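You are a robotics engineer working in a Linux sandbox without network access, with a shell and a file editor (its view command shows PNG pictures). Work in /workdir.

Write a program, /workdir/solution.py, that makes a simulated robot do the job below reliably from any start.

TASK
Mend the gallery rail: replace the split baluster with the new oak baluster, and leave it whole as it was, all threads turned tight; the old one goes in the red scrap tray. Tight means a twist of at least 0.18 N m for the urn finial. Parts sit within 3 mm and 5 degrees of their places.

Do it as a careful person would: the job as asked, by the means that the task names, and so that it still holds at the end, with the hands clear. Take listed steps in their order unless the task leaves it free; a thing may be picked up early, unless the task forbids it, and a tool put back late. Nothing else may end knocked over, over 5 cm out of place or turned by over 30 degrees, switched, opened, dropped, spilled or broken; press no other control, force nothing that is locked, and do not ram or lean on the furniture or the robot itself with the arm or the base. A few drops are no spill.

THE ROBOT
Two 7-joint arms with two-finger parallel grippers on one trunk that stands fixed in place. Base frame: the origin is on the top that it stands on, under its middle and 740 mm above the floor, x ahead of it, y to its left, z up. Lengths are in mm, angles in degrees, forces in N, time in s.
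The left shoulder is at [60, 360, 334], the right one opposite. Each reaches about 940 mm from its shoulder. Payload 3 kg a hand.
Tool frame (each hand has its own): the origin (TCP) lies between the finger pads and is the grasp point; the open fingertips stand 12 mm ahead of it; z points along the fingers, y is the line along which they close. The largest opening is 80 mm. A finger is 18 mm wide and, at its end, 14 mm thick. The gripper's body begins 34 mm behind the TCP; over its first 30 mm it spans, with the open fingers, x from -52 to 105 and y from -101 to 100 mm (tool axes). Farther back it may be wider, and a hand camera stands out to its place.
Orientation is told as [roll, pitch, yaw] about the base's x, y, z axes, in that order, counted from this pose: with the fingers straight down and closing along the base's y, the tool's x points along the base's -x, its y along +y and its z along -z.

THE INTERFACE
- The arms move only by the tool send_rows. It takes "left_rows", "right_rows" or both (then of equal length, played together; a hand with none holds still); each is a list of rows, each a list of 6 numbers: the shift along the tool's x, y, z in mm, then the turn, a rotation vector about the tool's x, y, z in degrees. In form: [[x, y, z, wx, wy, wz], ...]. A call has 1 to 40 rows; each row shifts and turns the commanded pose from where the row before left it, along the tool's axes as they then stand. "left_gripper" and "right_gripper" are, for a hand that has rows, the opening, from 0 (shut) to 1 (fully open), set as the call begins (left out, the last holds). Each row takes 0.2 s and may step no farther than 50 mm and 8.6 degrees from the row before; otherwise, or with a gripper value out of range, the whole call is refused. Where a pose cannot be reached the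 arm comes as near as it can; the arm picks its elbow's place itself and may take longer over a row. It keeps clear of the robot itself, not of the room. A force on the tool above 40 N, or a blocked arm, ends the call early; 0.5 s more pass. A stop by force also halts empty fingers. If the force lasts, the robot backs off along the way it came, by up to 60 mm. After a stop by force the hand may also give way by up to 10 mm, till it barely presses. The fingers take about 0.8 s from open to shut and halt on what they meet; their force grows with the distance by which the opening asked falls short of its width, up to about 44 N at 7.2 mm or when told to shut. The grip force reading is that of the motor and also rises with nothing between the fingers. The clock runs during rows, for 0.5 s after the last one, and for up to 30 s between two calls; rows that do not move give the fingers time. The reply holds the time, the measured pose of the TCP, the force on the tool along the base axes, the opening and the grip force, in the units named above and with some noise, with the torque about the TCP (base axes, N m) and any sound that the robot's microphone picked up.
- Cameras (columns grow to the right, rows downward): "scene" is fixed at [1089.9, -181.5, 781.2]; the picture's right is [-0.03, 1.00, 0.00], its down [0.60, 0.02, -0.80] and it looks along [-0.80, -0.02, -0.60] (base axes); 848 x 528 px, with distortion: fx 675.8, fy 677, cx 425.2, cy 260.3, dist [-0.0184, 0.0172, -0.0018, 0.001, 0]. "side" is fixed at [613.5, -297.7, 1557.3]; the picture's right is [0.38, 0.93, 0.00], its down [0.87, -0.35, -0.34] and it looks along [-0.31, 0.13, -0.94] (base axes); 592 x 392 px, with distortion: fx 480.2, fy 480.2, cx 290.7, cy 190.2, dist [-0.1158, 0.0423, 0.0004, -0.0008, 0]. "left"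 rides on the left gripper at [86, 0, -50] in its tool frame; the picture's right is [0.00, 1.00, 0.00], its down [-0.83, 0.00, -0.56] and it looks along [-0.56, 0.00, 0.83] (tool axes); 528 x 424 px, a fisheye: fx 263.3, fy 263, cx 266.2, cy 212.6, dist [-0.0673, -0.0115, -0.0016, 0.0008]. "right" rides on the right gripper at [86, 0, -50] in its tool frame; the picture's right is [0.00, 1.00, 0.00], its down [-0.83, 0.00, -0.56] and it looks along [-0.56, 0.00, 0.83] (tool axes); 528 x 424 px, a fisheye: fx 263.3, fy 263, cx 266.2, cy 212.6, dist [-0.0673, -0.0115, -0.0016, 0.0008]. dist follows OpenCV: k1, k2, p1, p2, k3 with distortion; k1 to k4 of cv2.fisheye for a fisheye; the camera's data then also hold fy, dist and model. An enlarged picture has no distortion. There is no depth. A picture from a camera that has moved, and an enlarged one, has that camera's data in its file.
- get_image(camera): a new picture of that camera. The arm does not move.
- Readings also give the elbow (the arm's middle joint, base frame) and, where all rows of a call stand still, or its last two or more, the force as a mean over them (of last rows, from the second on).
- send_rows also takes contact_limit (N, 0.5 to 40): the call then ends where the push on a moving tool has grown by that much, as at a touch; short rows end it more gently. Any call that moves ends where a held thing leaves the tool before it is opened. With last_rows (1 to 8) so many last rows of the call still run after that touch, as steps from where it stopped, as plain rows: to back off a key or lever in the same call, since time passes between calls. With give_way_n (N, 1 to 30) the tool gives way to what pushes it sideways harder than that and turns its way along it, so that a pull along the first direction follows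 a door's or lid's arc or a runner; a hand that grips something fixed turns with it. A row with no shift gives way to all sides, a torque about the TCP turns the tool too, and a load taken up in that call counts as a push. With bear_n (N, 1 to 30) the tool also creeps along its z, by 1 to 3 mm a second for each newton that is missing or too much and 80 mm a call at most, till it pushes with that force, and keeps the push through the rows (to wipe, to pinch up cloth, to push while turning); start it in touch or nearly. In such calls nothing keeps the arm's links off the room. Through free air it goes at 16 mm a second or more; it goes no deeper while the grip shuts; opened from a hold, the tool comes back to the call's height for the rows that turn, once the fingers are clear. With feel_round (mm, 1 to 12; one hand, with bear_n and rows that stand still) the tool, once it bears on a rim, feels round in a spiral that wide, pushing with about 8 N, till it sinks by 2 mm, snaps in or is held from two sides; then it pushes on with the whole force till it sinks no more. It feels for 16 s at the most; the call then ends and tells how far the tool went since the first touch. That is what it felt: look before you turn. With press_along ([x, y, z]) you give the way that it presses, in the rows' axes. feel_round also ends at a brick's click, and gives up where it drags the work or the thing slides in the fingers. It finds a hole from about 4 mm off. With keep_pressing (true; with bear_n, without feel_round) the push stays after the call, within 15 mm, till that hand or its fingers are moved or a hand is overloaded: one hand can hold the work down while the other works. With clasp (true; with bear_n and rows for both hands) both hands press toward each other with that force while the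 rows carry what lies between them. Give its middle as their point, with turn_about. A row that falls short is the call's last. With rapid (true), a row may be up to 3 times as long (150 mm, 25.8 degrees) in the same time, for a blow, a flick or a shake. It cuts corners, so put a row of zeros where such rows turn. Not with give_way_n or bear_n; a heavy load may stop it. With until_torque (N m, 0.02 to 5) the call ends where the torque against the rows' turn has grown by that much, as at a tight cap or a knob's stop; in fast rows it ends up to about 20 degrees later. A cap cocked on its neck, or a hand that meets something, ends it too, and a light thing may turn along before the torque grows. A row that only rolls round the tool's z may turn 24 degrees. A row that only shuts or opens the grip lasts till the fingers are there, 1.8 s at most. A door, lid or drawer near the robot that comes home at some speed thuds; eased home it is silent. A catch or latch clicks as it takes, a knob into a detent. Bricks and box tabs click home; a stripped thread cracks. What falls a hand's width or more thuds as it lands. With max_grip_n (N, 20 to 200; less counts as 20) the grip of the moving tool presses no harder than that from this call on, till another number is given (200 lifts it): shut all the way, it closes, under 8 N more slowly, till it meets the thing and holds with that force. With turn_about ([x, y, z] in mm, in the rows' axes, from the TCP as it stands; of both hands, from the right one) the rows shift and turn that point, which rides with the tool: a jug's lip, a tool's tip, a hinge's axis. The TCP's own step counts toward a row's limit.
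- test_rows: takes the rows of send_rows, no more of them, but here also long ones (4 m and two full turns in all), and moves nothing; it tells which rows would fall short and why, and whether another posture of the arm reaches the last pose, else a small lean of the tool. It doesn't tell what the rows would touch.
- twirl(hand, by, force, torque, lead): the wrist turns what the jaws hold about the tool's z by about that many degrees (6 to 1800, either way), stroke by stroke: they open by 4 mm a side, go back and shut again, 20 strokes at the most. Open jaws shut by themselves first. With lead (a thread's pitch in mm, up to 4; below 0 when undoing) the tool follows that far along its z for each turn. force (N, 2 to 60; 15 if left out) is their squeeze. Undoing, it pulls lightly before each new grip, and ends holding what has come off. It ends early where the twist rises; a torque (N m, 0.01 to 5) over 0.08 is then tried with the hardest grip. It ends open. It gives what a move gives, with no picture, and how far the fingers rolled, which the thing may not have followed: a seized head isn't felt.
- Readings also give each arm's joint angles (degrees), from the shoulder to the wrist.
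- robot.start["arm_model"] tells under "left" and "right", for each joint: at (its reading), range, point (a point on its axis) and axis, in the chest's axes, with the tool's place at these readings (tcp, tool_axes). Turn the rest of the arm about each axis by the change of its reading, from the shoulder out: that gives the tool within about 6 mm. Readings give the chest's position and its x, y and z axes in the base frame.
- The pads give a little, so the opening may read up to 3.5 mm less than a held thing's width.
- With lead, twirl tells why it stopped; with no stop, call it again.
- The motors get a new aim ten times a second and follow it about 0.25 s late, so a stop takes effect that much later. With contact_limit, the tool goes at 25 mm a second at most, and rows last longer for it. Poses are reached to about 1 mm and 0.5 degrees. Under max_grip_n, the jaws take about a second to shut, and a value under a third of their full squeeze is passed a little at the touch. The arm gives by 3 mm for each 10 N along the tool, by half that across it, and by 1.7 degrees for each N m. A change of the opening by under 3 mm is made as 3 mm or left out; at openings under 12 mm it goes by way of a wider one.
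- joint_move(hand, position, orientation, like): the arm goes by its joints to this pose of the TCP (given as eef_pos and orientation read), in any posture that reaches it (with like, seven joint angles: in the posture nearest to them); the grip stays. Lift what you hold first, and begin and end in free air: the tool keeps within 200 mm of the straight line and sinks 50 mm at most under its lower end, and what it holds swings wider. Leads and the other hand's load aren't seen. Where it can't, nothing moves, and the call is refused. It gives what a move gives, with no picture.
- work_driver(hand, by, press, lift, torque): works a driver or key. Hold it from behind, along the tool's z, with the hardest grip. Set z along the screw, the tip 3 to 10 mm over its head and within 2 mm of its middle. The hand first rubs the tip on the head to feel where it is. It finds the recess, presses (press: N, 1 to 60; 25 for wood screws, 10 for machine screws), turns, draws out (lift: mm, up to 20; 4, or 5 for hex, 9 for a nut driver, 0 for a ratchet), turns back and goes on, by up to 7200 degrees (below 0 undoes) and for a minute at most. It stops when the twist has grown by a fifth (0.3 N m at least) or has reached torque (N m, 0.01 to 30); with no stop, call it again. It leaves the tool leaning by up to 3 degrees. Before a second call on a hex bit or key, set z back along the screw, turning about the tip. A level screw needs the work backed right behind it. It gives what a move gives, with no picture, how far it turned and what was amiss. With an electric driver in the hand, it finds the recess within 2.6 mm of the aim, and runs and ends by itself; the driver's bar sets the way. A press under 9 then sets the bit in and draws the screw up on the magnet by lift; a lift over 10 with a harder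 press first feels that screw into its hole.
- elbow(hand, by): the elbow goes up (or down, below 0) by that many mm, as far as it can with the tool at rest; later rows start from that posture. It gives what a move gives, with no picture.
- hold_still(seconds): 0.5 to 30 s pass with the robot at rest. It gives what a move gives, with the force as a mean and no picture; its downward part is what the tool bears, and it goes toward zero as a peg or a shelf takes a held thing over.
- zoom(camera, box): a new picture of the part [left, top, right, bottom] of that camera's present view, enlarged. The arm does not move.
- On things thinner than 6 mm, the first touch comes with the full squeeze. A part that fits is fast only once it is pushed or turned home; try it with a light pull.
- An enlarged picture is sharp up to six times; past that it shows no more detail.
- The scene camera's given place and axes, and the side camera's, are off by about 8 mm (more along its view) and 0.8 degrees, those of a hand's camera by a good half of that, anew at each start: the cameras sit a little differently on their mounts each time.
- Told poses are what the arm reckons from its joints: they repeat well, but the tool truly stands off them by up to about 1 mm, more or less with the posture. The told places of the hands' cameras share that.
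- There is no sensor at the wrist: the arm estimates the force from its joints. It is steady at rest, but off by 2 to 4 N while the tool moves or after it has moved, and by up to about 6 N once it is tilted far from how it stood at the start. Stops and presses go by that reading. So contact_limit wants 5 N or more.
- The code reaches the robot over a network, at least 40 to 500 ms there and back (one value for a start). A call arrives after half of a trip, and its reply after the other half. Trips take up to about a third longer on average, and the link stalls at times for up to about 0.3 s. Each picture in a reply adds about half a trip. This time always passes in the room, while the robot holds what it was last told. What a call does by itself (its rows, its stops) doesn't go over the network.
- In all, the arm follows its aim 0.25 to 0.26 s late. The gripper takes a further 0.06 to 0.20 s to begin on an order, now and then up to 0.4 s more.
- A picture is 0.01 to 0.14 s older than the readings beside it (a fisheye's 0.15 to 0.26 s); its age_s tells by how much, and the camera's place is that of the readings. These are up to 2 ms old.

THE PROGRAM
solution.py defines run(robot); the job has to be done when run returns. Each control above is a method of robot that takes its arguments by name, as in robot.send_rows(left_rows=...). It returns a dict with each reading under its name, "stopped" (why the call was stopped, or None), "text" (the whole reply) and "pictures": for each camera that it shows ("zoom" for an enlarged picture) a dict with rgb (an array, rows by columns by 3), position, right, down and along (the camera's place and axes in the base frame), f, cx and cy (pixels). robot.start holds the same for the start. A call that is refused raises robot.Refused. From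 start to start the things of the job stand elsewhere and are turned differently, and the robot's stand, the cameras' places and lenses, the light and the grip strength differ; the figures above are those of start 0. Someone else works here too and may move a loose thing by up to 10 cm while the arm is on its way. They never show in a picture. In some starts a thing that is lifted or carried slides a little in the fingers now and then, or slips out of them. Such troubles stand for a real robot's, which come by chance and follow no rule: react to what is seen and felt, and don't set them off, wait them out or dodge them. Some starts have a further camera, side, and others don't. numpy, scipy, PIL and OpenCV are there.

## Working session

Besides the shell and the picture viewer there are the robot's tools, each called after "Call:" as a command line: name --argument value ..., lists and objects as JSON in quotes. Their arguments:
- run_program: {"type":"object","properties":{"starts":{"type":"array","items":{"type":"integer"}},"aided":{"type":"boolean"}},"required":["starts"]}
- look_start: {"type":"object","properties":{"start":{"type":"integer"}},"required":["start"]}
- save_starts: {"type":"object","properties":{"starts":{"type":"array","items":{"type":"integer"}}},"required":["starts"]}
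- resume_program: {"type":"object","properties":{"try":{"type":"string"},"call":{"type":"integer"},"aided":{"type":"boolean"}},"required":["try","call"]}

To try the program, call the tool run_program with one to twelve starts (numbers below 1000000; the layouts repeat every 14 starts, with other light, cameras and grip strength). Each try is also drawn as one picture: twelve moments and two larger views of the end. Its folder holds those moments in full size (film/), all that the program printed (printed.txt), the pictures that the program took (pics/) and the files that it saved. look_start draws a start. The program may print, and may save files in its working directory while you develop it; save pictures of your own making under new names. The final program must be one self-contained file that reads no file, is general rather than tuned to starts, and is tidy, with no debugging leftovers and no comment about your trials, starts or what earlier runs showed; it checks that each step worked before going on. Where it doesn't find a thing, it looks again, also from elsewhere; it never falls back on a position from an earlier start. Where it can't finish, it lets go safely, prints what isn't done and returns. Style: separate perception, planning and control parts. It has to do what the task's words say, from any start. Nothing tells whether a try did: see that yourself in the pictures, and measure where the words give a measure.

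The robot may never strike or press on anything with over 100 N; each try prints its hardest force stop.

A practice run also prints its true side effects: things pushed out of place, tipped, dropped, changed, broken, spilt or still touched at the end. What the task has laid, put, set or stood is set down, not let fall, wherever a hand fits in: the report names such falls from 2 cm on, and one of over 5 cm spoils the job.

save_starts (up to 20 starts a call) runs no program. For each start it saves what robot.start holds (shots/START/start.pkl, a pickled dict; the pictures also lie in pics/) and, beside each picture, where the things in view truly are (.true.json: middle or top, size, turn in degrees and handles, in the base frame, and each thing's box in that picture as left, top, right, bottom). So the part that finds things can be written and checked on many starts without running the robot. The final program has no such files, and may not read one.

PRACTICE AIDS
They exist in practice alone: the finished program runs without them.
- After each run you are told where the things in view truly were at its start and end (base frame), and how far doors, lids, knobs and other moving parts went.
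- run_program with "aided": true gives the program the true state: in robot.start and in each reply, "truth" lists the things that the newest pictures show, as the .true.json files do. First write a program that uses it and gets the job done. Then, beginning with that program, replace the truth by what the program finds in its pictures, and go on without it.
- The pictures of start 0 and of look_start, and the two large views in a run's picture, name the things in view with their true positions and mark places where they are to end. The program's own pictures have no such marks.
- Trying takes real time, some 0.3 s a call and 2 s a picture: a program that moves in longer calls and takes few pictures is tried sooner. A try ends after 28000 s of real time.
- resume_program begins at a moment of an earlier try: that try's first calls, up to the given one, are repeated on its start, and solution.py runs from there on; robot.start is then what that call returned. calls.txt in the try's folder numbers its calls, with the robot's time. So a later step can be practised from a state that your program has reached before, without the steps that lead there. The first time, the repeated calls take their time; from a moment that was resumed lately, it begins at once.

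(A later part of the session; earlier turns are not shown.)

```bash
cd /workdir; cat src/45_scout.py; cat dev/wrap.py
```

```text
# =============================================================================
# Control: looking for parts and measuring them
# =============================================================================

SURVEY = np.array([(400, 250, 0), (300, -50, 0), (100, -150, 0), (-50, 150, 0)], float)
AROUND = np.array([(0, 0, 0), (110, 110, 0), (-110, 110, 0), (0, -150, 0)], float)
GALLERY_SLABS = [(394, 48, 176), (400, 62, 20)]
SHAFT = np.outer(np.arange(14, 128, 2), Z)
ROUGH_MATCH, GOOD_MATCH, PLAIN_MATCH = 0.4, 0.55, 0.7
FINE_SPREAD = np.array([1.5, 1.5, 1.5, 0.6, 0.6, 1.2])
FRAME_SPREAD = (4, 4, 1, 0.15, 0.15, 1.2)
LEANING_SPREAD = (8, 8, 10, 8, 7, 4)
HELD_SPREAD = (4, 0.5, 4, 0.5, 5, 0.5)


def level_with(part, T):
    """The middle of a part at pose T, with z up and x the way that it is longest."""
    boxes = part.kind.boxes
    longest = T[:3, np.argmax(boxes.half.max(0))]
    return flat_pose(*apply(T, boxes.centre.mean(0)), heading(longest))


def misplacement(part, A, B):
    """How far a part's corners lie apart between two of its poses."""
    corners = part.kind.boxes.centre[0] + part.kind.boxes.half[0] * CORNERS
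    return np.linalg.norm(apply(A, corners) - apply(B, corners), axis=1).max()


def poses_over(part, T):
    """Tool poses from which to see a loose part at pose T, the best first."""
    level = level_with(part, T)
    return [viewing_pose(level[:3, 3], heading(level[:3, 0]) + side, far)
            for far in (280, 380, 500) for side in (90, -90, 45, -45, 135, -135, 0, 180)]


def poses_beside(frame):
    """Tool poses from which to see all of the gallery from the side, the best first."""
    target, yaw = apply(frame.pose, Z * 120), heading(frame.pose[:3, 0])
    return [viewing_pose(target, yaw + bearing, far, lean)
            for lean in (25, 12) for far in (330, 400) for bearing in (90, 270, 65, 115, 245, 295)]


def fit_resting(close, far, part, guesses, others):
    """The best fit of a loose part near one of the guesses: flat on the table, unless it plainly leans on something."""
    shape, level = part.kind.shape, level_with(part, guesses[0])
    flat = max((fit_pose(close, shape, guess, (4, 4, 0.05, 0.05, 0.05, 3), others, level) for guess in guesses),
               key=lambda fit: fit.match)
    if flat.match > PLAIN_MATCH or part.kind is TRAY_KIND:
        return flat
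    rough = [fit_pose(close + far, shape, raised(guess, 10), LEANING_SPREAD, others, level) for guess in guesses]
    leaning = max((fit_pose(close, shape, fit.pose, FINE_SPREAD, others, level) for fit in rough), key=lambda fit: fit.match)
    return leaning if leaning.match > flat.match + 0.08 else flat


def shows_its_holes(views, part, T, others):
    """Whether a rail's holes are where a fit puts them: its long edges alone also fit a little way along."""
    return not is_rail(part) or fit_pose(views, HOLES[part.kind.name], T, (1, 1, 0.05, 0.05, 0.05, 0.3), others).match > ROUGH_MATCH


class Scout:
    """Keeps the scene up to date with the hands' cameras."""

    def __init__(self, body):
        self.body, self.scene = body, body.scene
        self.views = []

    def overview(self, hand, targets, **options):
        """Pictures of places on the table from high up."""
        views = []
        for target in targets:
            away = heading(target - hand.arm.foot)
            poses = [viewing_pose(target, away + side, 540) for side in (180, 135, -135, 90, -90, 0)]
            if self.body.visit(hand, poses, **options):
                views.append(hand.look())
        return views

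    def explore(self, hand):
        """Gets to know the table, the gallery with its split baluster, the new one and the tray."""
        scene = self.scene
        views = self.overview(hand, SURVEY)
        if not views:
            raise Trouble("there is no place to look from")
        hand.mount.cast = colour_cast(views)
        self.views += views
        scene.table.map(self.views)
        if not self.find_gallery(self.views):
            raise Trouble("the gallery is not in sight")
        whole, enlarged = self.calibrate(hand)
        self.views += whole
        scene.table.map(self.views)
        split = self.find_split(enlarged)
        for part in (scene.tray, scene.new):
            if not self.recognise(hand, part, self.views):
                self.search(part)
        scene.mark_clutter()
        scene.split, scene.new.seat, split.name = split, split.seat, "split baluster"

    def find_gallery(self, views):
        """Picks the gallery out in these views. Tells whether it did."""
        scene = self.scene
        slabs = GALLERY_SLABS[scene.top_rail.base is not scene.frame:]
        fits = [fit_pose([view], scene.assembly(), guess, (8, 8, 4, 0.6, 0.6, 3))
                for guess in outline_candidates(views, "wood", slabs, scene.table.inside > 0) for view in views]
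        fits = [fit for fit in fits if fit.match > 0.45]
        if not fits:
            return False
        T = max(fits, key=lambda fit: fit.match * min(fit.count, 300)).pose
        if scene.frame.offset is not None and T[:3, 0] @ scene.frame.pose[:3, 0] < 0:
            T = T @ turn(Z, 180)
        scene.frame.note(flat_pose(*T[:2, 3], 0, heading(T[:3, 0])))
        return True

    def calibrate(self, hand):
        """Measures where the camera sits on the tool, by looking at the gallery from several sides.

        Gives the whole and the enlarged pictures that it took.
        """
        scene, sightings, whole, enlarged = self.scene, [], [], []
        shape, others = scene.assembly(), scene.screens([scene.frame] + scene.seated())
        target, yaw = apply(scene.frame.pose, Z * 110), heading(scene.frame.pose[:3, 0])
        for bearing, lean in ((90, 15), (45, 0), (315, 0), (270, 15), (225, 0), (135, 0)):
            if not self.body.visit(hand, [viewing_pose(target, yaw + bearing, far, lean) for far in (330, 390)]):
                continue
            whole.append(hand.look())
            rough = fit_pose(whole[-1:], shape, scene.frame.pose, (7, 7, 5, 0.6, 0.6, 1.5), others)
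            views = hand.close_ups(shape.at(rough.pose), others, 3)
            fit = fit_pose(views, shape, rough.pose, (2, 2, 2, 0.6, 0.6, 0.6), others)
            if fit.match > GOOD_MATCH:
                sightings.append((views[0].tool, hand.mount.pose, fit))
                enlarged += views
        if len(sightings) < 3:
            raise Trouble(f"the {hand.name} camera could not be calibrated")
        hand.mount.pose, frame = solve_mount(sightings)
        scene.frame.note(frame)
        hand.mount.cast, hand.calibrated = colour_cast(whole), True
        return whole, enlarged

    def taped(self, part, views):
        """How plainly a band of blue tape shows on a baluster, from 0 to 1."""
        shares = share_of_colour(views, apply(part.pose, SHAFT), "blue", self.scene.screens([part]))
        return ndimage.uniform_filter1d(shares, 3).max()

    def find_split(self, views):
        marks = [self.taped(baluster, views) for baluster in self.scene.balusters]
        second, best = sorted(marks)[-2:]
        if best < second + 0.2:
            raise Trouble("no baluster is marked as split")
        return self.scene.balusters[np.argmax(marks)]

    def recognise(self, hand, part, views):
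        """Picks a loose part out in these views and makes sure of it from close by. Tells whether it did."""
        scene, kind = self.scene, part.kind
        known = [other for other in scene.standing([part, scene.tray]) if not other.lost]
        taken = scene.boxes([other for other in scene.parts if other not in known])
        others = solid(taken)
        allowed = (scene.table.inside > 0) & (scene.footprint(known) > 0)
        candidates = []
        for size, restings in resting_sizes(kind).items():
            for spot in outline_candidates(views, kind.colour, [size], allowed, others):
                guesses = [spot @ resting for resting in restings]
                fits = [fit_pose(views, kind.shape, guess, (5, 5, 0.05, 0.05, 0.05, 5), others, spot) for guess in guesses]
                candidates.append((max(fit.match for fit in fits), [fit.pose for fit in fits]))
        for place in scene.stacked(part)[:1]:
            fit = fit_pose(views, kind.shape, place.pose, (15, 10, 0.05, 0.05, 0.05, 5), others)
            candidates.append((fit.match, [fit.pose]))
        for match, guesses in sorted(candidates, key=lambda candidate: -candidate[0])[:3]:
            if match > 0.25 and self.body.visit(hand, poses_over(part, guesses[0])):
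                close = hand.close_ups(kind.shape.at(guesses[0]), others, 15)
                fit = fit_resting(close, views, part, guesses, others)
                middle = level_with(part, fit.pose)[:3, 3]
                if (fit.match > GOOD_MATCH and fit.count > 100 and (taken.distance(middle) > 0).all()
                        and shows_its_holes(close, part, fit.pose, others)):
                    part.note(fit.pose)
                    return True
        return False

    def find_in_seat(self, part, within):
        """Looks whether a part that was lost within that distance of its seat is in it, or nearly. Tells whether it is."""
        scene = self.scene
        if part.seat is None or part.offset is None:
            return False
        seat = min(turns_of(part, part.seat), key=lambda T: misplacement(part, scene.frame.pose @ T, part.pose))
        if misplacement(part, scene.frame.pose @ seat, part.pose) > within:
            return False
        hand = self.post(poses_beside(scene.frame))
        views, others = self.measure(hand, scene.frame), scene.screens([part])
        fits = [fit_pose(views, part.kind.shape, scene.frame.pose @ raised(seat, rise), (2, 2, 5, 3, 3, 1), others)
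                for rise in np.linspace(0, handling(part).entry, 4)]
        fit = max(fits, key=lambda fit: fit.match)
        if fit.match < GOOD_MATCH or fit.count < 30:
            return False
        found = inverse(scene.frame.pose) @ fit.pose
        if part.kind is FINIAL_KIND:
            rise = np.clip(found[2, 3] - seat[2, 3], 0, THREAD_LENGTH)
            if part.tight and rise > 2:
                part.astray, part.tight = True, False
            part.put(raised(seat, rise), scene.frame)
        else:
            part.astray = misplacement(part, found, seat) > 2.5
            part.put(found if part.astray else seat, scene.frame)
        return True

    def search(self, part):
        """Looks for a lost part where it was, round there, then all over the table, with either hand."""
        if self.find_in_seat(part, 20):
            return
        rounds = [(SURVEY, 2500)] if part.offset is None else [(part.middle * [1, 1, 0] + AROUND, 20), (SURVEY, 2500)]
        for hand in sorted(self.body.hands.values(), key=lambda hand: not hand.calibrated):
            for targets, attempts in rounds:
                views = self.overview(hand, targets, attempts=attempts)
                if part is self.scene.frame:
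                    if self.find_gallery(views):
                        return
                    continue
                if not hand.calibrated:
                    self.calibrate(hand)
                if self.recognise(hand, part, views) or (targets is not SURVEY and self.find_in_seat(part, 130)):
                    return
        raise Trouble(f"the {part.name} was not found")

    def sight(self, hand, shape, guess, spread, others, pivot):
        """Fits a shape in the whole picture, then in enlarged parts of it. Gives its pose and those, or None."""
        fit = fit_pose([hand.look()], shape, guess, spread, others, pivot)
        if fit.match > ROUGH_MATCH:
            views = hand.close_ups(shape.at(fit.pose), others, 3)
            fit = fit_pose(views, shape, fit.pose, np.minimum(spread, FINE_SPREAD), others,
                           fit.pose @ inverse(guess) @ pivot)
            if fit.match > GOOD_MATCH:
                return fit.pose, views
        return None, []

    def measure(self, hand, part):
        """Measures a loose part, or the frame that bears it, from where the hand is. Gives the pictures."""
        scene, held = self.scene, self.body.held(hand)
        blind = held.kind.shape.blank().at(held.pose) if held else Shape()
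        if scene.frame in (part, part.base):
            part, shape, spread = scene.frame, scene.assembly(), FRAME_SPREAD
            others, pivot = scene.screens([part] + scene.seated()), part.pose
        else:
            shape, spread = part.kind.shape, (3, 3, 0.05, 0.05, 0.05, 2)
            others, pivot = scene.screens([part]), level_with(part, part.pose)
        T, views = self.sight(hand, shape, part.pose, spread, others + blind, pivot)
        if T is None:
            part.lose()
            raise Trouble(f"the {part.name} is not where it was")
        part.note(T)
        return views

    def confirm(self, hand, part):
        """Makes sure at a glance that a part is still where it is taken to be."""
        fit = fit_pose([hand.look()], part.kind.shape, part.pose, (1.5, 1.5, 0.05, 0.05, 0.05, 0.5),
                       self.scene.screens([part]), level_with(part, part.pose))
        if fit.match < ROUGH_MATCH or misplacement(part, fit.pose, part.pose) > 4:
            part.lose()
            raise Trouble(f"the {part.name} is not where it was")

    def measure_held(self, hand, part):
        """Measures how a part lies between the fingers."""
        if not hand.grips(part):
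            raise Trouble(f"the {part.name} has left the fingers")
        for spread in (HELD_SPREAD, np.multiply(HELD_SPREAD, [3, 1, 3, 1, 3, 1])):
            T, _ = self.sight(hand, part.kind.shape, part.pose, spread, self.scene.screens(), hand.pose)
            if T is not None:
                return part.note(T)
        raise Trouble(f"the {part.name} does not lie properly in the fingers")

    def stays_down(self, hand, part):
        """Whether the frame has stayed on the table while a finial was lifted off it."""
        scene, seat = self.scene, self.scene.frame.pose @ part.seat
        fit = fit_pose([hand.look()], scene.assembly(), scene.frame.pose, (2, 2, 6, 0.2, 0.8, 0.5),
                       FINIAL.blank().at(part.pose), seat)
        return fit.match > ROUGH_MATCH and (fit.pose @ part.seat)[2, 3] < seat[2, 3] + 5

    def stud_foot(self, hand, part):
        """Where the stud for a held finial comes out of the top rail."""
        scene, seat = self.scene, self.scene.frame.pose @ part.seat
        shape = STUD.at(pose(-Z * FINIAL_SEAT)) + hole(circle(3.55, 0))
        others = FINIAL.blank().at(part.pose) + TOP_RAIL.blank().at(scene.top_rail.pose)
        views = hand.close_ups(turned((15, 0), (15, 1)).at(seat), others, 3)
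        fit = fit_pose(views, shape, seat, (1.5, 1.5, 0.02, 0.02, 0.02, 0.01), others)
        return (fit.pose if fit.match > GOOD_MATCH else seat)[:3, 3]

    def out_of_place(self, poses):
        """The parts on the frame that do not look seated from one of these poses."""
        scene = self.scene
        views = self.measure(self.post(poses), scene.frame)
        fits = {part: fit_pose(views, part.kind.shape, part.pose, (0.3, 0.3, 3, 0.3, 0.5, 0.01), scene.screens([part]))
                for part in scene.seated()}
        return {part for part, fit in fits.items()
                if fit.count > 30 and (fit.match < ROUGH_MATCH or misplacement(part, fit.pose, part.pose) > 2.5)}

    def inspect(self):
        """Looks at the mended gallery from the side and into the tray, and notes what is out of place."""
        scene, poses = self.scene, poses_beside(self.scene.frame)
        suspects = self.out_of_place(poses)
        if suspects:
            for part in suspects & self.out_of_place(poses[::-1]):
                part.astray = True
        hand = self.post(poses_over(scene.tray, scene.tray.pose))
        self.measure(hand, scene.tray)
        self.measure(hand, scene.split)

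    def post(self, poses):
        """Brings a calibrated hand to one of these poses, and gives that hand."""
        for hand in self.body.hands.values():
            if hand.calibrated and self.body.visit(hand, poses):
                return hand
        raise Trouble("there is no place to look from")


# ---------------- dev wrapper ----------------
import time as _time, pickle as _pickle, os as _os, sys as _sys
np.set_printoptions(suppress=True,linewidth=220,precision=2)
_T0=_time.time()
_LOG=open('log.txt','w',buffering=1)
_print=print
def log(*a): _print(*a,file=_LOG)
class Spy:
    def __init__(s,r,n=0): s.r=r; s.start=r.start; s.Refused=r.Refused; s.n=n; s.truth={}; s.last=r.start
    def __getattr__(s,name):
        f=getattr(s.r,name)
        def g(**kw):
            t=_time.time(); s.n+=1
            try: r=f(**kw)
            except s.Refused as e: log(f'#{s.n}',name,'REFUSED',e,kw); raise
            h=kw.get('hand') or kw.get('camera') or ('left' if 'left_rows' in kw else 'right')
            k={a.replace(h+'_',''):(b if 'rows' not in a else f'{len(b)}:{np.sum(b,0).round(1).tolist()}') for a,b in kw.items() if a not in('hand','camera','position','orientation','like')}
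            o=f"#{s.n} {_time.time()-_T0:.0f}s {name} {h[0]} {' '.join(f'{a}={b}' for a,b in k.items())}"
            if h+'_eef_pos' in r:
                s.last=r
                o+=f" t={r['time_s']} p={r[h+'_eef_pos']} o={r[h+'_orientation']} F={r[h+'_contact_force']} M={r[h+'_moment']} w={r[h+'_gripper_width']}/{r[h+'_grip_force']}".replace(', ',',')
                if 'like' in kw: o+=f" q={np.round(r[h+'_joint angles']).astype(int).tolist()} dq={np.abs(np.array(r[h+'_joint angles'])-kw['like']).max():.0f}".replace(', ',',')
                extra=[l for l in r['text'].split('\n') if not l.startswith(('left_','right_','time_s','chest')) and 'joints allow' not in l]
                if extra: o+='\n     >> '+' | '.join(extra)
            log(o)
            if 'truth' in r and name in('get_image','zoom'):
                new=[f"{t['name'][:9]}{[int(v) for v in t['centre']]}/{t['yaw']:.0f}/{t['tilt']:.0f}".replace(' ','') for t in r['truth'] if 'centre' in t and 'yaw' in t]
                ch=[x for x in new if x not in s.truth]
                for x in new: s.truth[x]=1
                if ch: log('     TRUTH',' '.join(ch))
            return r
        return g
_fit_pose=fit_pose
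_FITS=[0]
def overlay(view,shape,others=Shape()):
    im=(255*(view.rgb/255.)**.7).astype('u1')
    e=view.visible_edges(shape,others,600)
    for u,v in view.project(e[:,0])[0]: cv2.circle(im,(int(round(u*16)),int(round(v*16))),8,(0,255,0),-1,cv2.LINE_AA,4)
    return cv2.copyMakeBorder(im,0,max(0,528-im.shape[0]),0,0,cv2.BORDER_CONSTANT)[:528]
def fit_pose(views,shape,guess,spread,others=Shape(),pivot=None):
    f=_fit_pose(views,shape,guess,spread,others,pivot); _FITS[0]+=1
    pv=guess if pivot is None else pivot
    log(f"   fit{_FITS[0]} {_sys._getframe(1).f_code.co_name} d={untwist(inverse(pv)@f.pose@inverse(guess)@pv)} at={f.pose[:3,3]} yaw={heading(f.pose[:3,0]):.2f} m={f.match:.2f} n={f.count} sd={np.sqrt(np.diag(np.linalg.inv(f.information+np.diag(np.array(spread,float)**-2))))}")
    if views: cv2.imwrite(f'fit{_FITS[0]:03d}.jpg',np.hstack([overlay(v,shape.at(f.pose),others) for v in views[:4]])[...,::-1])
    return f
_solve_mount=solve_mount
def solve_mount(s):
    r=_solve_mount(s); log('   MOUNT',untwist(inverse(CAMERA_ON_TOOL)@r[0]),'frame',untwist(r[1])); return r
_Trouble_init=Trouble.__init__
def _ti(s,*a): _Trouble_init(s,*a); log('   TROUBLE',*a)
Trouble.__init__=_ti
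def _link(job): return job.body.hands['left'].link
def save(job,name):
    link=_link(job); spy=link.robot; link.robot=None
    for v in job.scout.views+[h.first_view for h in job.body.hands.values()]: v.__dict__.pop('logarithm',None); v.__dict__.pop('tints',None)
    keep=job.scout.views
    if name!='explored': job.scout.views=[]
    class P(_pickle.Pickler):
        def persistent_id(s,o):
            if isinstance(o,type) and globals().get(o.__name__) is o and o.__name__ not in('Rotation',): return o.__name__
            if isinstance(o,Kind): return next(k for k,v in globals().items() if v is o and k.endswith('_KIND'))
    link.readings.pop('pictures',None)
    with open(f'state_{spy.n:04d}_{name}.pkl','wb') as f: P(f).dump(job)
    job.scout.views=keep
    link.robot=spy; log('=== SAVED',spy.n,name)
def load(robot,pattern):
    import glob
    path=glob.glob(pattern)[0]
    class U(_pickle.Unpickler):
        def persistent_load(s,k): return globals()[k]
    job=U(open(path,'rb')).load(); _link(job).robot=Spy(robot,int(_os.path.basename(path).split('_')[1]))
    if not isinstance(job.setbacks,list): job.setbacks=[]
    return job
def print(*a): _print(*a); log('###',f'{_time.time()-_T0:.0f}s cpu={_time.process_time():.0f}',*a)
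_next_step=Job.next_step
def _ns(job):
    step=_next_step(job)
    if job.scene.split is not None:
        save(job,'explored' if not getattr(job,'_ex',0) else (step[0] if step else 'done').replace(' ','-')); job._ex=1
    return step
Job.next_step=_ns
_transfer=Dispatcher.transfer
def _tr(s,part,goals):
    t0=_time.process_time(); t=_transfer(s,part,goals); P=t.drop.place.pose
    log(f'   PLAN {part.name} {t.arm.name} scores {t.pick.score:.1f} {t.drop.score:.1f} to {apply(P,part.kind.boxes.centre.mean(0))} yaw {heading(level_with(part,P)[:3,0]):.0f} cpu {_time.process_time()-t0:.0f}'); return t
Dispatcher.transfer=_tr
_mh=Scout.measure_held
def _m(s,hand,part):
    o=part.offset; _mh(s,hand,part); g=min(handling(part).grasps,key=lambda g:np.abs(untwist(part.offset@g)).sum())
    log('   HELD',part.name,'change',untwist(part.offset@inverse(o)),'vs nominal',untwist(part.offset@g),'at',part.pose[:3,3])
Scout.measure_held=_m
_taped=Scout.taped
def _tp(s,part,views):
    r=_taped(s,part,views); log('   TAPE',round(r,2)); return r
Scout.taped=_tp
```

```bash
cd /workdir/runs/036_start49; ls | head -20; grep -n "Step\|Setback" log.txt | head -20; wc -l log.txt
```

```text
calls.txt
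film
film.png
fit001.jpg
fit002.jpg
fit003.jpg
fit004.jpg
fit005.jpg
fit006.jpg
fit007.jpg
fit008.jpg
fit009.jpg
fit010.jpg
fit011.jpg
fit012.jpg
fit013.jpg
fit014.jpg
fit015.jpg
fit016.jpg
fit017.jpg
1:### 0s cpu=1 Step: find the parts
123:### 99s cpu=30 Step: take off the finial
226:### 278s cpu=68 Step: take off the finial
333:### 426s cpu=98 Step: take off the top rail
440:### 499s cpu=123 Step: take off the sub rail
461:### 523s cpu=135 Setback: the right hand was stopped: stopped in row 12 (right hand): the held thing left the tool; the commanded pose is now the measured one
465:### 524s cpu=135 Step: find the sub rail
520:### 551s cpu=142 Setback: the gallery base is not where it was
522:### 551s cpu=142 Step: find the gallery base
555:### 568s cpu=147 Step: find the sub rail
602:### 596s cpu=152 Setback: the gallery base is not where it was
604:### 596s cpu=152 Step: find the gallery base
637:### 608s cpu=157 Step: find the sub rail
691:### 635s cpu=163 Setback: the gallery base is not where it was
693:### 635s cpu=163 Step: find the gallery base
726:### 647s cpu=168 Step: find the sub rail
773:### 675s cpu=174 Setback: the gallery base is not where it was
775:### 675s cpu=174 Step: find the gallery base
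808:### 693s cpu=179 Step: find the sub rail
867:### 736s cpu=189 Setback: the gallery base is not where it was
1741 log.txt
```

```bash
cd /workdir/runs/036_start49; sed -n '440,520p' log.txt | cut -c1-260 | grep -v "zoom" | sed 's/ F=.* w=/ w=/'
```

```text
### 499s cpu=123 Step: take off the sub rail
   PLAN sub rail right scores -0.2 6.7 to [290. 320.  25.] yaw 40 cpu 11
#312 513s send_rows r rows=1:[0.0, 0.0, 0.0, 0.0, 0.0, 0.0] gripper=0.8 t=565.9 p=[283.5,315.5,59.8] o=[-0.2,11.7,-140.3] w=63.9/0.1
#313 514s joint_move r  t=567.6 p=[285.8,295.3,163.6] o=[0.2,12.2,-136.2] w=63.9/0.1 q=[71,32,1,102,-11,36,-144] dq=3
#314 514s joint_move r  t=569.1 p=[297.1,198.2,268.0] o=[0.8,12.4,-134.6] w=63.9/0.0 q=[65,9,3,120,-9,40,-151] dq=4
#315 515s joint_move r  t=570.6 p=[285.5,83.3,327.9] o=[0.0,12.3,-133.3] w=63.9/0.1 q=[66,-14,-2,138,-6,44,-159] dq=1
#316 515s send_rows r rows=1:[0.0, 0.0, 0.0, 0.0, 0.0, 0.0] t=571.4 p=[285.5,83.7,327.7] o=[0.0,12.1,-133.3] w=63.9/0.0
#317 516s get_image r 
   fit86 sight d=[ 0.46  0.3  -0.79 -0.04  0.04 -0.04] at=[260.54  57.85  -0.09] yaw=46.93 m=0.82 n=391 sd=[0.34 0.19 0.39 0.07 0.12 0.04]
   fit87 sight d=[-0.96 -0.54 -0.24 -0.03  0.14  0.01] at=[260.28  56.78  -0.34] yaw=46.94 m=0.73 n=823 sd=[0.16 0.09 0.16 0.04 0.07 0.02]
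#320 518s send_rows r rows=6:[-70.1, -0.2, 106.1, -0.0, -0.1, -0.1] t=574.4 p=[254.1,49.6,208.6] o=[0.1,12.2,-132.8] w=63.9/0.0
#321 518s send_rows r rows=1:[0.0, 0.0, 0.0, 0.0, 0.0, 0.0] t=575.3 p=[254.0,49.9,209.0] o=[0.0,12.1,-132.8] w=63.9/0.1
#322 519s get_image r 
   fit88 confirm d=[ 0.24  0.37  0.01 -0.   -0.01 -0.09] at=[260.    57.24 149.67] yaw=46.85 m=0.72 n=512 sd=[0.1  0.05 0.05 0.05 0.05 0.04]
#323 520s send_rows r rows=9:[0.0, 0.0, 45.0, 0.0, 0.0, 0.0] contact_limit=9 t=578.0 p=[259.9,56.8,164.3] o=[0.1,12.1,-132.8] w=63.9/0.0
#324 521s send_rows r rows=2:[0.0, 0.0, 0.0, 0.0, 0.0, 0.0] max_grip_n=200 gripper=0.0 t=579.5 p=[259.9,56.8,164.5] o=[0.1,12.1,-132.8] w=40.0/38.6
#325 523s send_rows r rows=14:[14.4, 0.1, -67.5, 0.0, 0.0, 0.0] contact_limit=15 t=582.3 p=[259.4,56.3,223.3] o=[0.0,12.2,-132.8] w=13.0/0.0
     >> stopped in row 12 (right hand): the held thing left the tool; the commanded pose is now the measured one
   TROUBLE the right hand was stopped: stopped in row 12 (right hand): the held thing left the tool; the commanded pose is now the measured one
### 523s cpu=135 Setback: the right hand was stopped: stopped in row 12 (right hand): the held thing left the tool; the commanded pose is now the measured one
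#326 523s send_rows r rows=1:[0.0, 0.0, 0.0, 0.0, 0.0, 0.0] gripper=0.8 t=583.7 p=[259.5,56.3,223.2] o=[0.1,12.2,-132.8] w=63.5/0.1
#327 524s send_rows r rows=3:[3.1, 0.2, -10.4, -0.1, -0.2, 0.2] contact_limit=15 t=585.0 p=[260.2,56.3,234.0] o=[0.1,12.2,-132.8] w=63.5/0.1
=== SAVED 327 find-the-sub-rail
### 524s cpu=135 Step: find the sub rail
#328 526s joint_move r  t=586.9 p=[261.9,58.8,238.9] o=[-0.3,12.4,-133.8] w=63.5/0.0 q=[64,-11,1,150,-7,29,-156] dq=0
#329 527s joint_move r  t=588.4 p=[276.2,125.7,418.8] o=[-11.0,14.6,-163.9] w=63.5/0.0 q=[65,-15,2,128,-5,50,-128] dq=2
#330 527s joint_move r  t=589.9 p=[251.6,118.4,612.2] o=[-23.0,7.7,168.4] w=63.5/0.0 q=[67,-19,2,106,-3,70,-101] dq=2
#331 528s joint_move r  t=591.3 p=[199.4,37.1,783.3] o=[-29.4,-7.0,145.5] w=63.5/0.1 q=[69,-24,1,84,-1,90,-73] dq=2
#332 528s joint_move r  t=593.5 p=[133.7,-106.7,900.8] o=[-27.3,-24.7,124.8] w=63.5/0.1 q=[71,-28,1,62,1,110,-46] dq=2
#333 529s joint_move l  t=595.5 p=[370.5,105.7,780.7] o=[24.1,0.4,-129.0] w=56.1/0.0 q=[39,-22,0,80,0,98,-90] dq=2
#334 529s joint_move l  t=597.5 p=[385.1,-1.5,619.7] o=[8.2,9.0,177.9] w=56.1/0.0 q=[45,-16,2,97,0,87,-135] dq=1
#335 530s joint_move l  t=599.4 p=[337.9,-62.9,439.4] o=[-0.1,0.0,122.9] w=56.1/0.0 q=[53,-10,4,114,0,76,-181] dq=1
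#336 530s send_rows l rows=1:[0.0, 0.0, 0.0, 0.0, 0.0, 0.0] t=600.2 p=[338.1,-62.7,439.7] o=[-0.1,0.1,123.1] w=56.1/0.1
#337 531s get_image l 
     TRUTH oakbalus[336,138,90]/47/0
#338 531s joint_move l  t=601.5 p=[422.5,6.2,439.7] o=[0.1,0.0,135.5] w=56.1/0.0 q=[47,-10,-2,114,0,76,-180] dq=4
#339 532s joint_move l  t=602.8 p=[490.2,91.1,439.9] o=[0.0,0.0,148.2] w=56.1/0.0 q=[36,-10,-3,114,-1,76,-179] dq=3
#340 532s send_rows l rows=1:[0.0, 0.0, 0.0, 0.0, 0.0, 0.0] t=603.6 p=[490.4,91.3,439.9] o=[-0.1,0.0,148.1] w=56.1/0.1
#341 533s get_image l 
#342 533s joint_move l  t=605.4 p=[345.0,37.8,448.3] o=[0.1,-0.1,131.6] w=56.1/0.1 q=[51,-24,-2,126,-1,78,-179] dq=0
#343 534s joint_move l  t=606.7 p=[208.7,38.1,439.4] o=[-0.2,0.1,114.9] w=56.1/0.0 q=[68,-37,-2,138,-2,79,-178] dq=0
#344 534s send_rows l rows=1:[0.0, 0.0, 0.0, 0.0, 0.0, 0.0] t=607.5 p=[209.2,37.6,439.4] o=[0.0,0.0,115.0] w=56.1/0.1
#345 534s get_image l 
#346 535s joint_move l  t=609.4 p=[264.7,-93.7,471.4] o=[-0.3,0.1,114.5] w=56.1/0.1 q=[68,-12,-2,111,-1,80,-179] dq=1
#347 536s joint_move l  t=611.1 p=[316.7,-223.3,439.2] o=[-0.1,0.2,113.7] w=56.1/0.0 q=[67,14,-1,84,0,81,-180] dq=0
#348 536s send_rows l rows=1:[0.0, 0.0, 0.0, 0.0, 0.0, 0.0] t=611.9 p=[316.3,-223.3,439.6] o=[-0.1,0.2,113.7] w=56.1/0.1
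#349 537s get_image l 
   fit89 recognise d=[ 2.94 -2.17  0.   -0.    0.    3.15] at=[103.62  55.48   0.  ] yaw=47.15 m=0.24 n=767 sd=[1.04 0.35 0.05 0.05 0.05 0.2 ]
   fit90 recognise d=[-2.36 -4.62 -0.   -0.   -0.    3.26] at=[121.51  75.03  -0.  ] yaw=47.26 m=0.24 n=768 sd=[0.98 0.34 0.05 0.05 0.05 0.19]
   fit91 recognise d=[ 2.17 -6.48 -0.   -0.   -0.    2.73] at=[81.06 31.85 -0.  ] yaw=46.73 m=0.22 n=776 sd=[1.14 0.38 0.05 0.05 0.05 0.22]
   fit92 recognise d=[ 1.96  0.44 -0.   -0.    0.    3.36] at=[146.11 101.68  -0.  ] yaw=47.36 m=0.26 n=742 sd=[1.05 0.32 0.05 0.05 0.05 0.17]
   fit93 recognise d=[ -7.43 -11.45   0.    -0.     0.     0.33] at=[291.67 306.45  18.  ] yaw=40.33 m=0.42 n=849 sd=[0.73 0.27 0.05 0.05 0.05 0.15]
#350 541s joint_move l  t=617.2 p=[442.1,36.2,466.7] o=[-12.7,0.7,131.0] w=56.1/0.0 q=[62,-13,-16,113,-16,78,-178] dq=3
#351 541s joint_move l  t=618.9 p=[429.1,251.7,374.2] o=[-10.2,-1.4,139.1] w=56.1/0.0 q=[63,-40,-35,143,-33,75,-176] dq=1
#352 542s joint_move l  t=621.3 p=[312.3,281.2,228.1] o=[0.0,-0.1,130.4] w=56.1/0.1 q=[62,-66,-52,172,-50,72,-175] dq=2
#353 542s send_rows l rows=1:[0.0, 0.0, 0.0, 0.0, 0.0, 0.0] t=622.1 p=[312.3,281.2,228.1] o=[0.0,-0.1,130.4] w=56.1/0.0
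   fit94 <genexpr> d=[ 3.37  7.28 -0.   -0.    0.   -0.17] at=[289.53 314.18  18.  ] yaw=40.17 m=0.41 n=1166 sd=[0.26 0.07 0.05 0.05 0.05 0.05]
   fit95 fit_resting d=[  1.13   5.68 -13.89  22.42  -1.17  -0.45] at=[289.55 310.59  13.88] yaw=39.67 m=0.44 n=1661 sd=[0.65 0.2  0.78 0.71 0.34 0.05]
   fit96 <genexpr> d=[-0.42 -0.28  0.36  0.38  0.05  0.04] at=[289.35 310.16  14.27] yaw=39.70 m=0.32 n=986 sd=[0.63 0.26 0.64 0.59 0.31 0.13]
#356 544s joint_move l  t=624.8 p=[291.8,169.7,265.2] o=[-0.3,-0.7,134.8] w=56.1/0.0 q=[84,-56,-46,164,-40,69,-154] dq=0
#357 545s joint_move l  t=626.4 p=[200.8,50.9,301.3] o=[0.0,-0.2,137.1] w=56.1/0.1 q=[103,-44,-36,156,-27,64,-135] dq=2
#358 545s send_rows l rows=1:[0.0, 0.0, 0.0, 0.0, 0.0, 0.0] t=627.2 p=[200.7,50.8,301.3] o=[0.1,-0.2,137.2] w=56.1/0.1
   fit97 <genexpr> d=[-4.09  7.77  0.    0.    0.    1.55] at=[137.62 103.93   0.  ] yaw=48.92 m=0.08 n=1267 sd=[0.3  0.15 0.05 0.05 0.05 0.07]
   fit98 fit_resting d=[ -6.89   2.   -11.8   -1.07   2.19   1.82] at=[140.    98.09  -1.8 ] yaw=49.16 m=0.16 n=1545 sd=[0.67 0.71 0.96 1.25 0.48 0.28]
   fit99 <genexpr> d=[-0.03  2.61  0.69  0.05 -0.06 -0.29] at=[138.05  99.88  -1.12] yaw=48.87 m=0.07 n=1295 sd=[0.53 0.35 0.65 0.51 0.33 0.18]
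#361 547s joint_move l  t=630.0 p=[303.3,13.9,331.2] o=[-4.4,-14.2,141.4] w=56.1/0.1 q=[97,-16,-39,130,-9,78,-156] dq=3
#362 548s joint_move l  t=631.6 p=[372.1,-48.3,322.5] o=[-0.2,-25.0,136.9] w=56.1/0.0 q=[81,12,-32,104,8,91,-177] dq=5
#363 548s send_rows l rows=1:[0.0, 0.0, 0.0, 0.0, 0.0, 0.0] t=632.5 p=[372.3,-48.2,322.5] o=[-0.2,-24.9,137.0] w=56.1/0.1
#364 549s get_image l 
   fit100 sight d=[ 0.64  0.32 -0.7   0.   -0.06  0.02] at=[260.49  57.47  -1.04] yaw=46.96 m=0.53 n=905 sd=[0.21 0.35 0.35 0.12 0.11 0.14]
   fit101 sight d=[-0.63  0.55  0.59  0.19 -0.03  0.  ] at=[259.66  57.39  -0.46] yaw=46.97 m=0.55 n=1763 sd=[0.09 0.15 0.14 0.07 0.06 0.06]
   TROUBLE the gallery base is not where it was
### 551s cpu=142 Setback: the gallery base is not where it was
```

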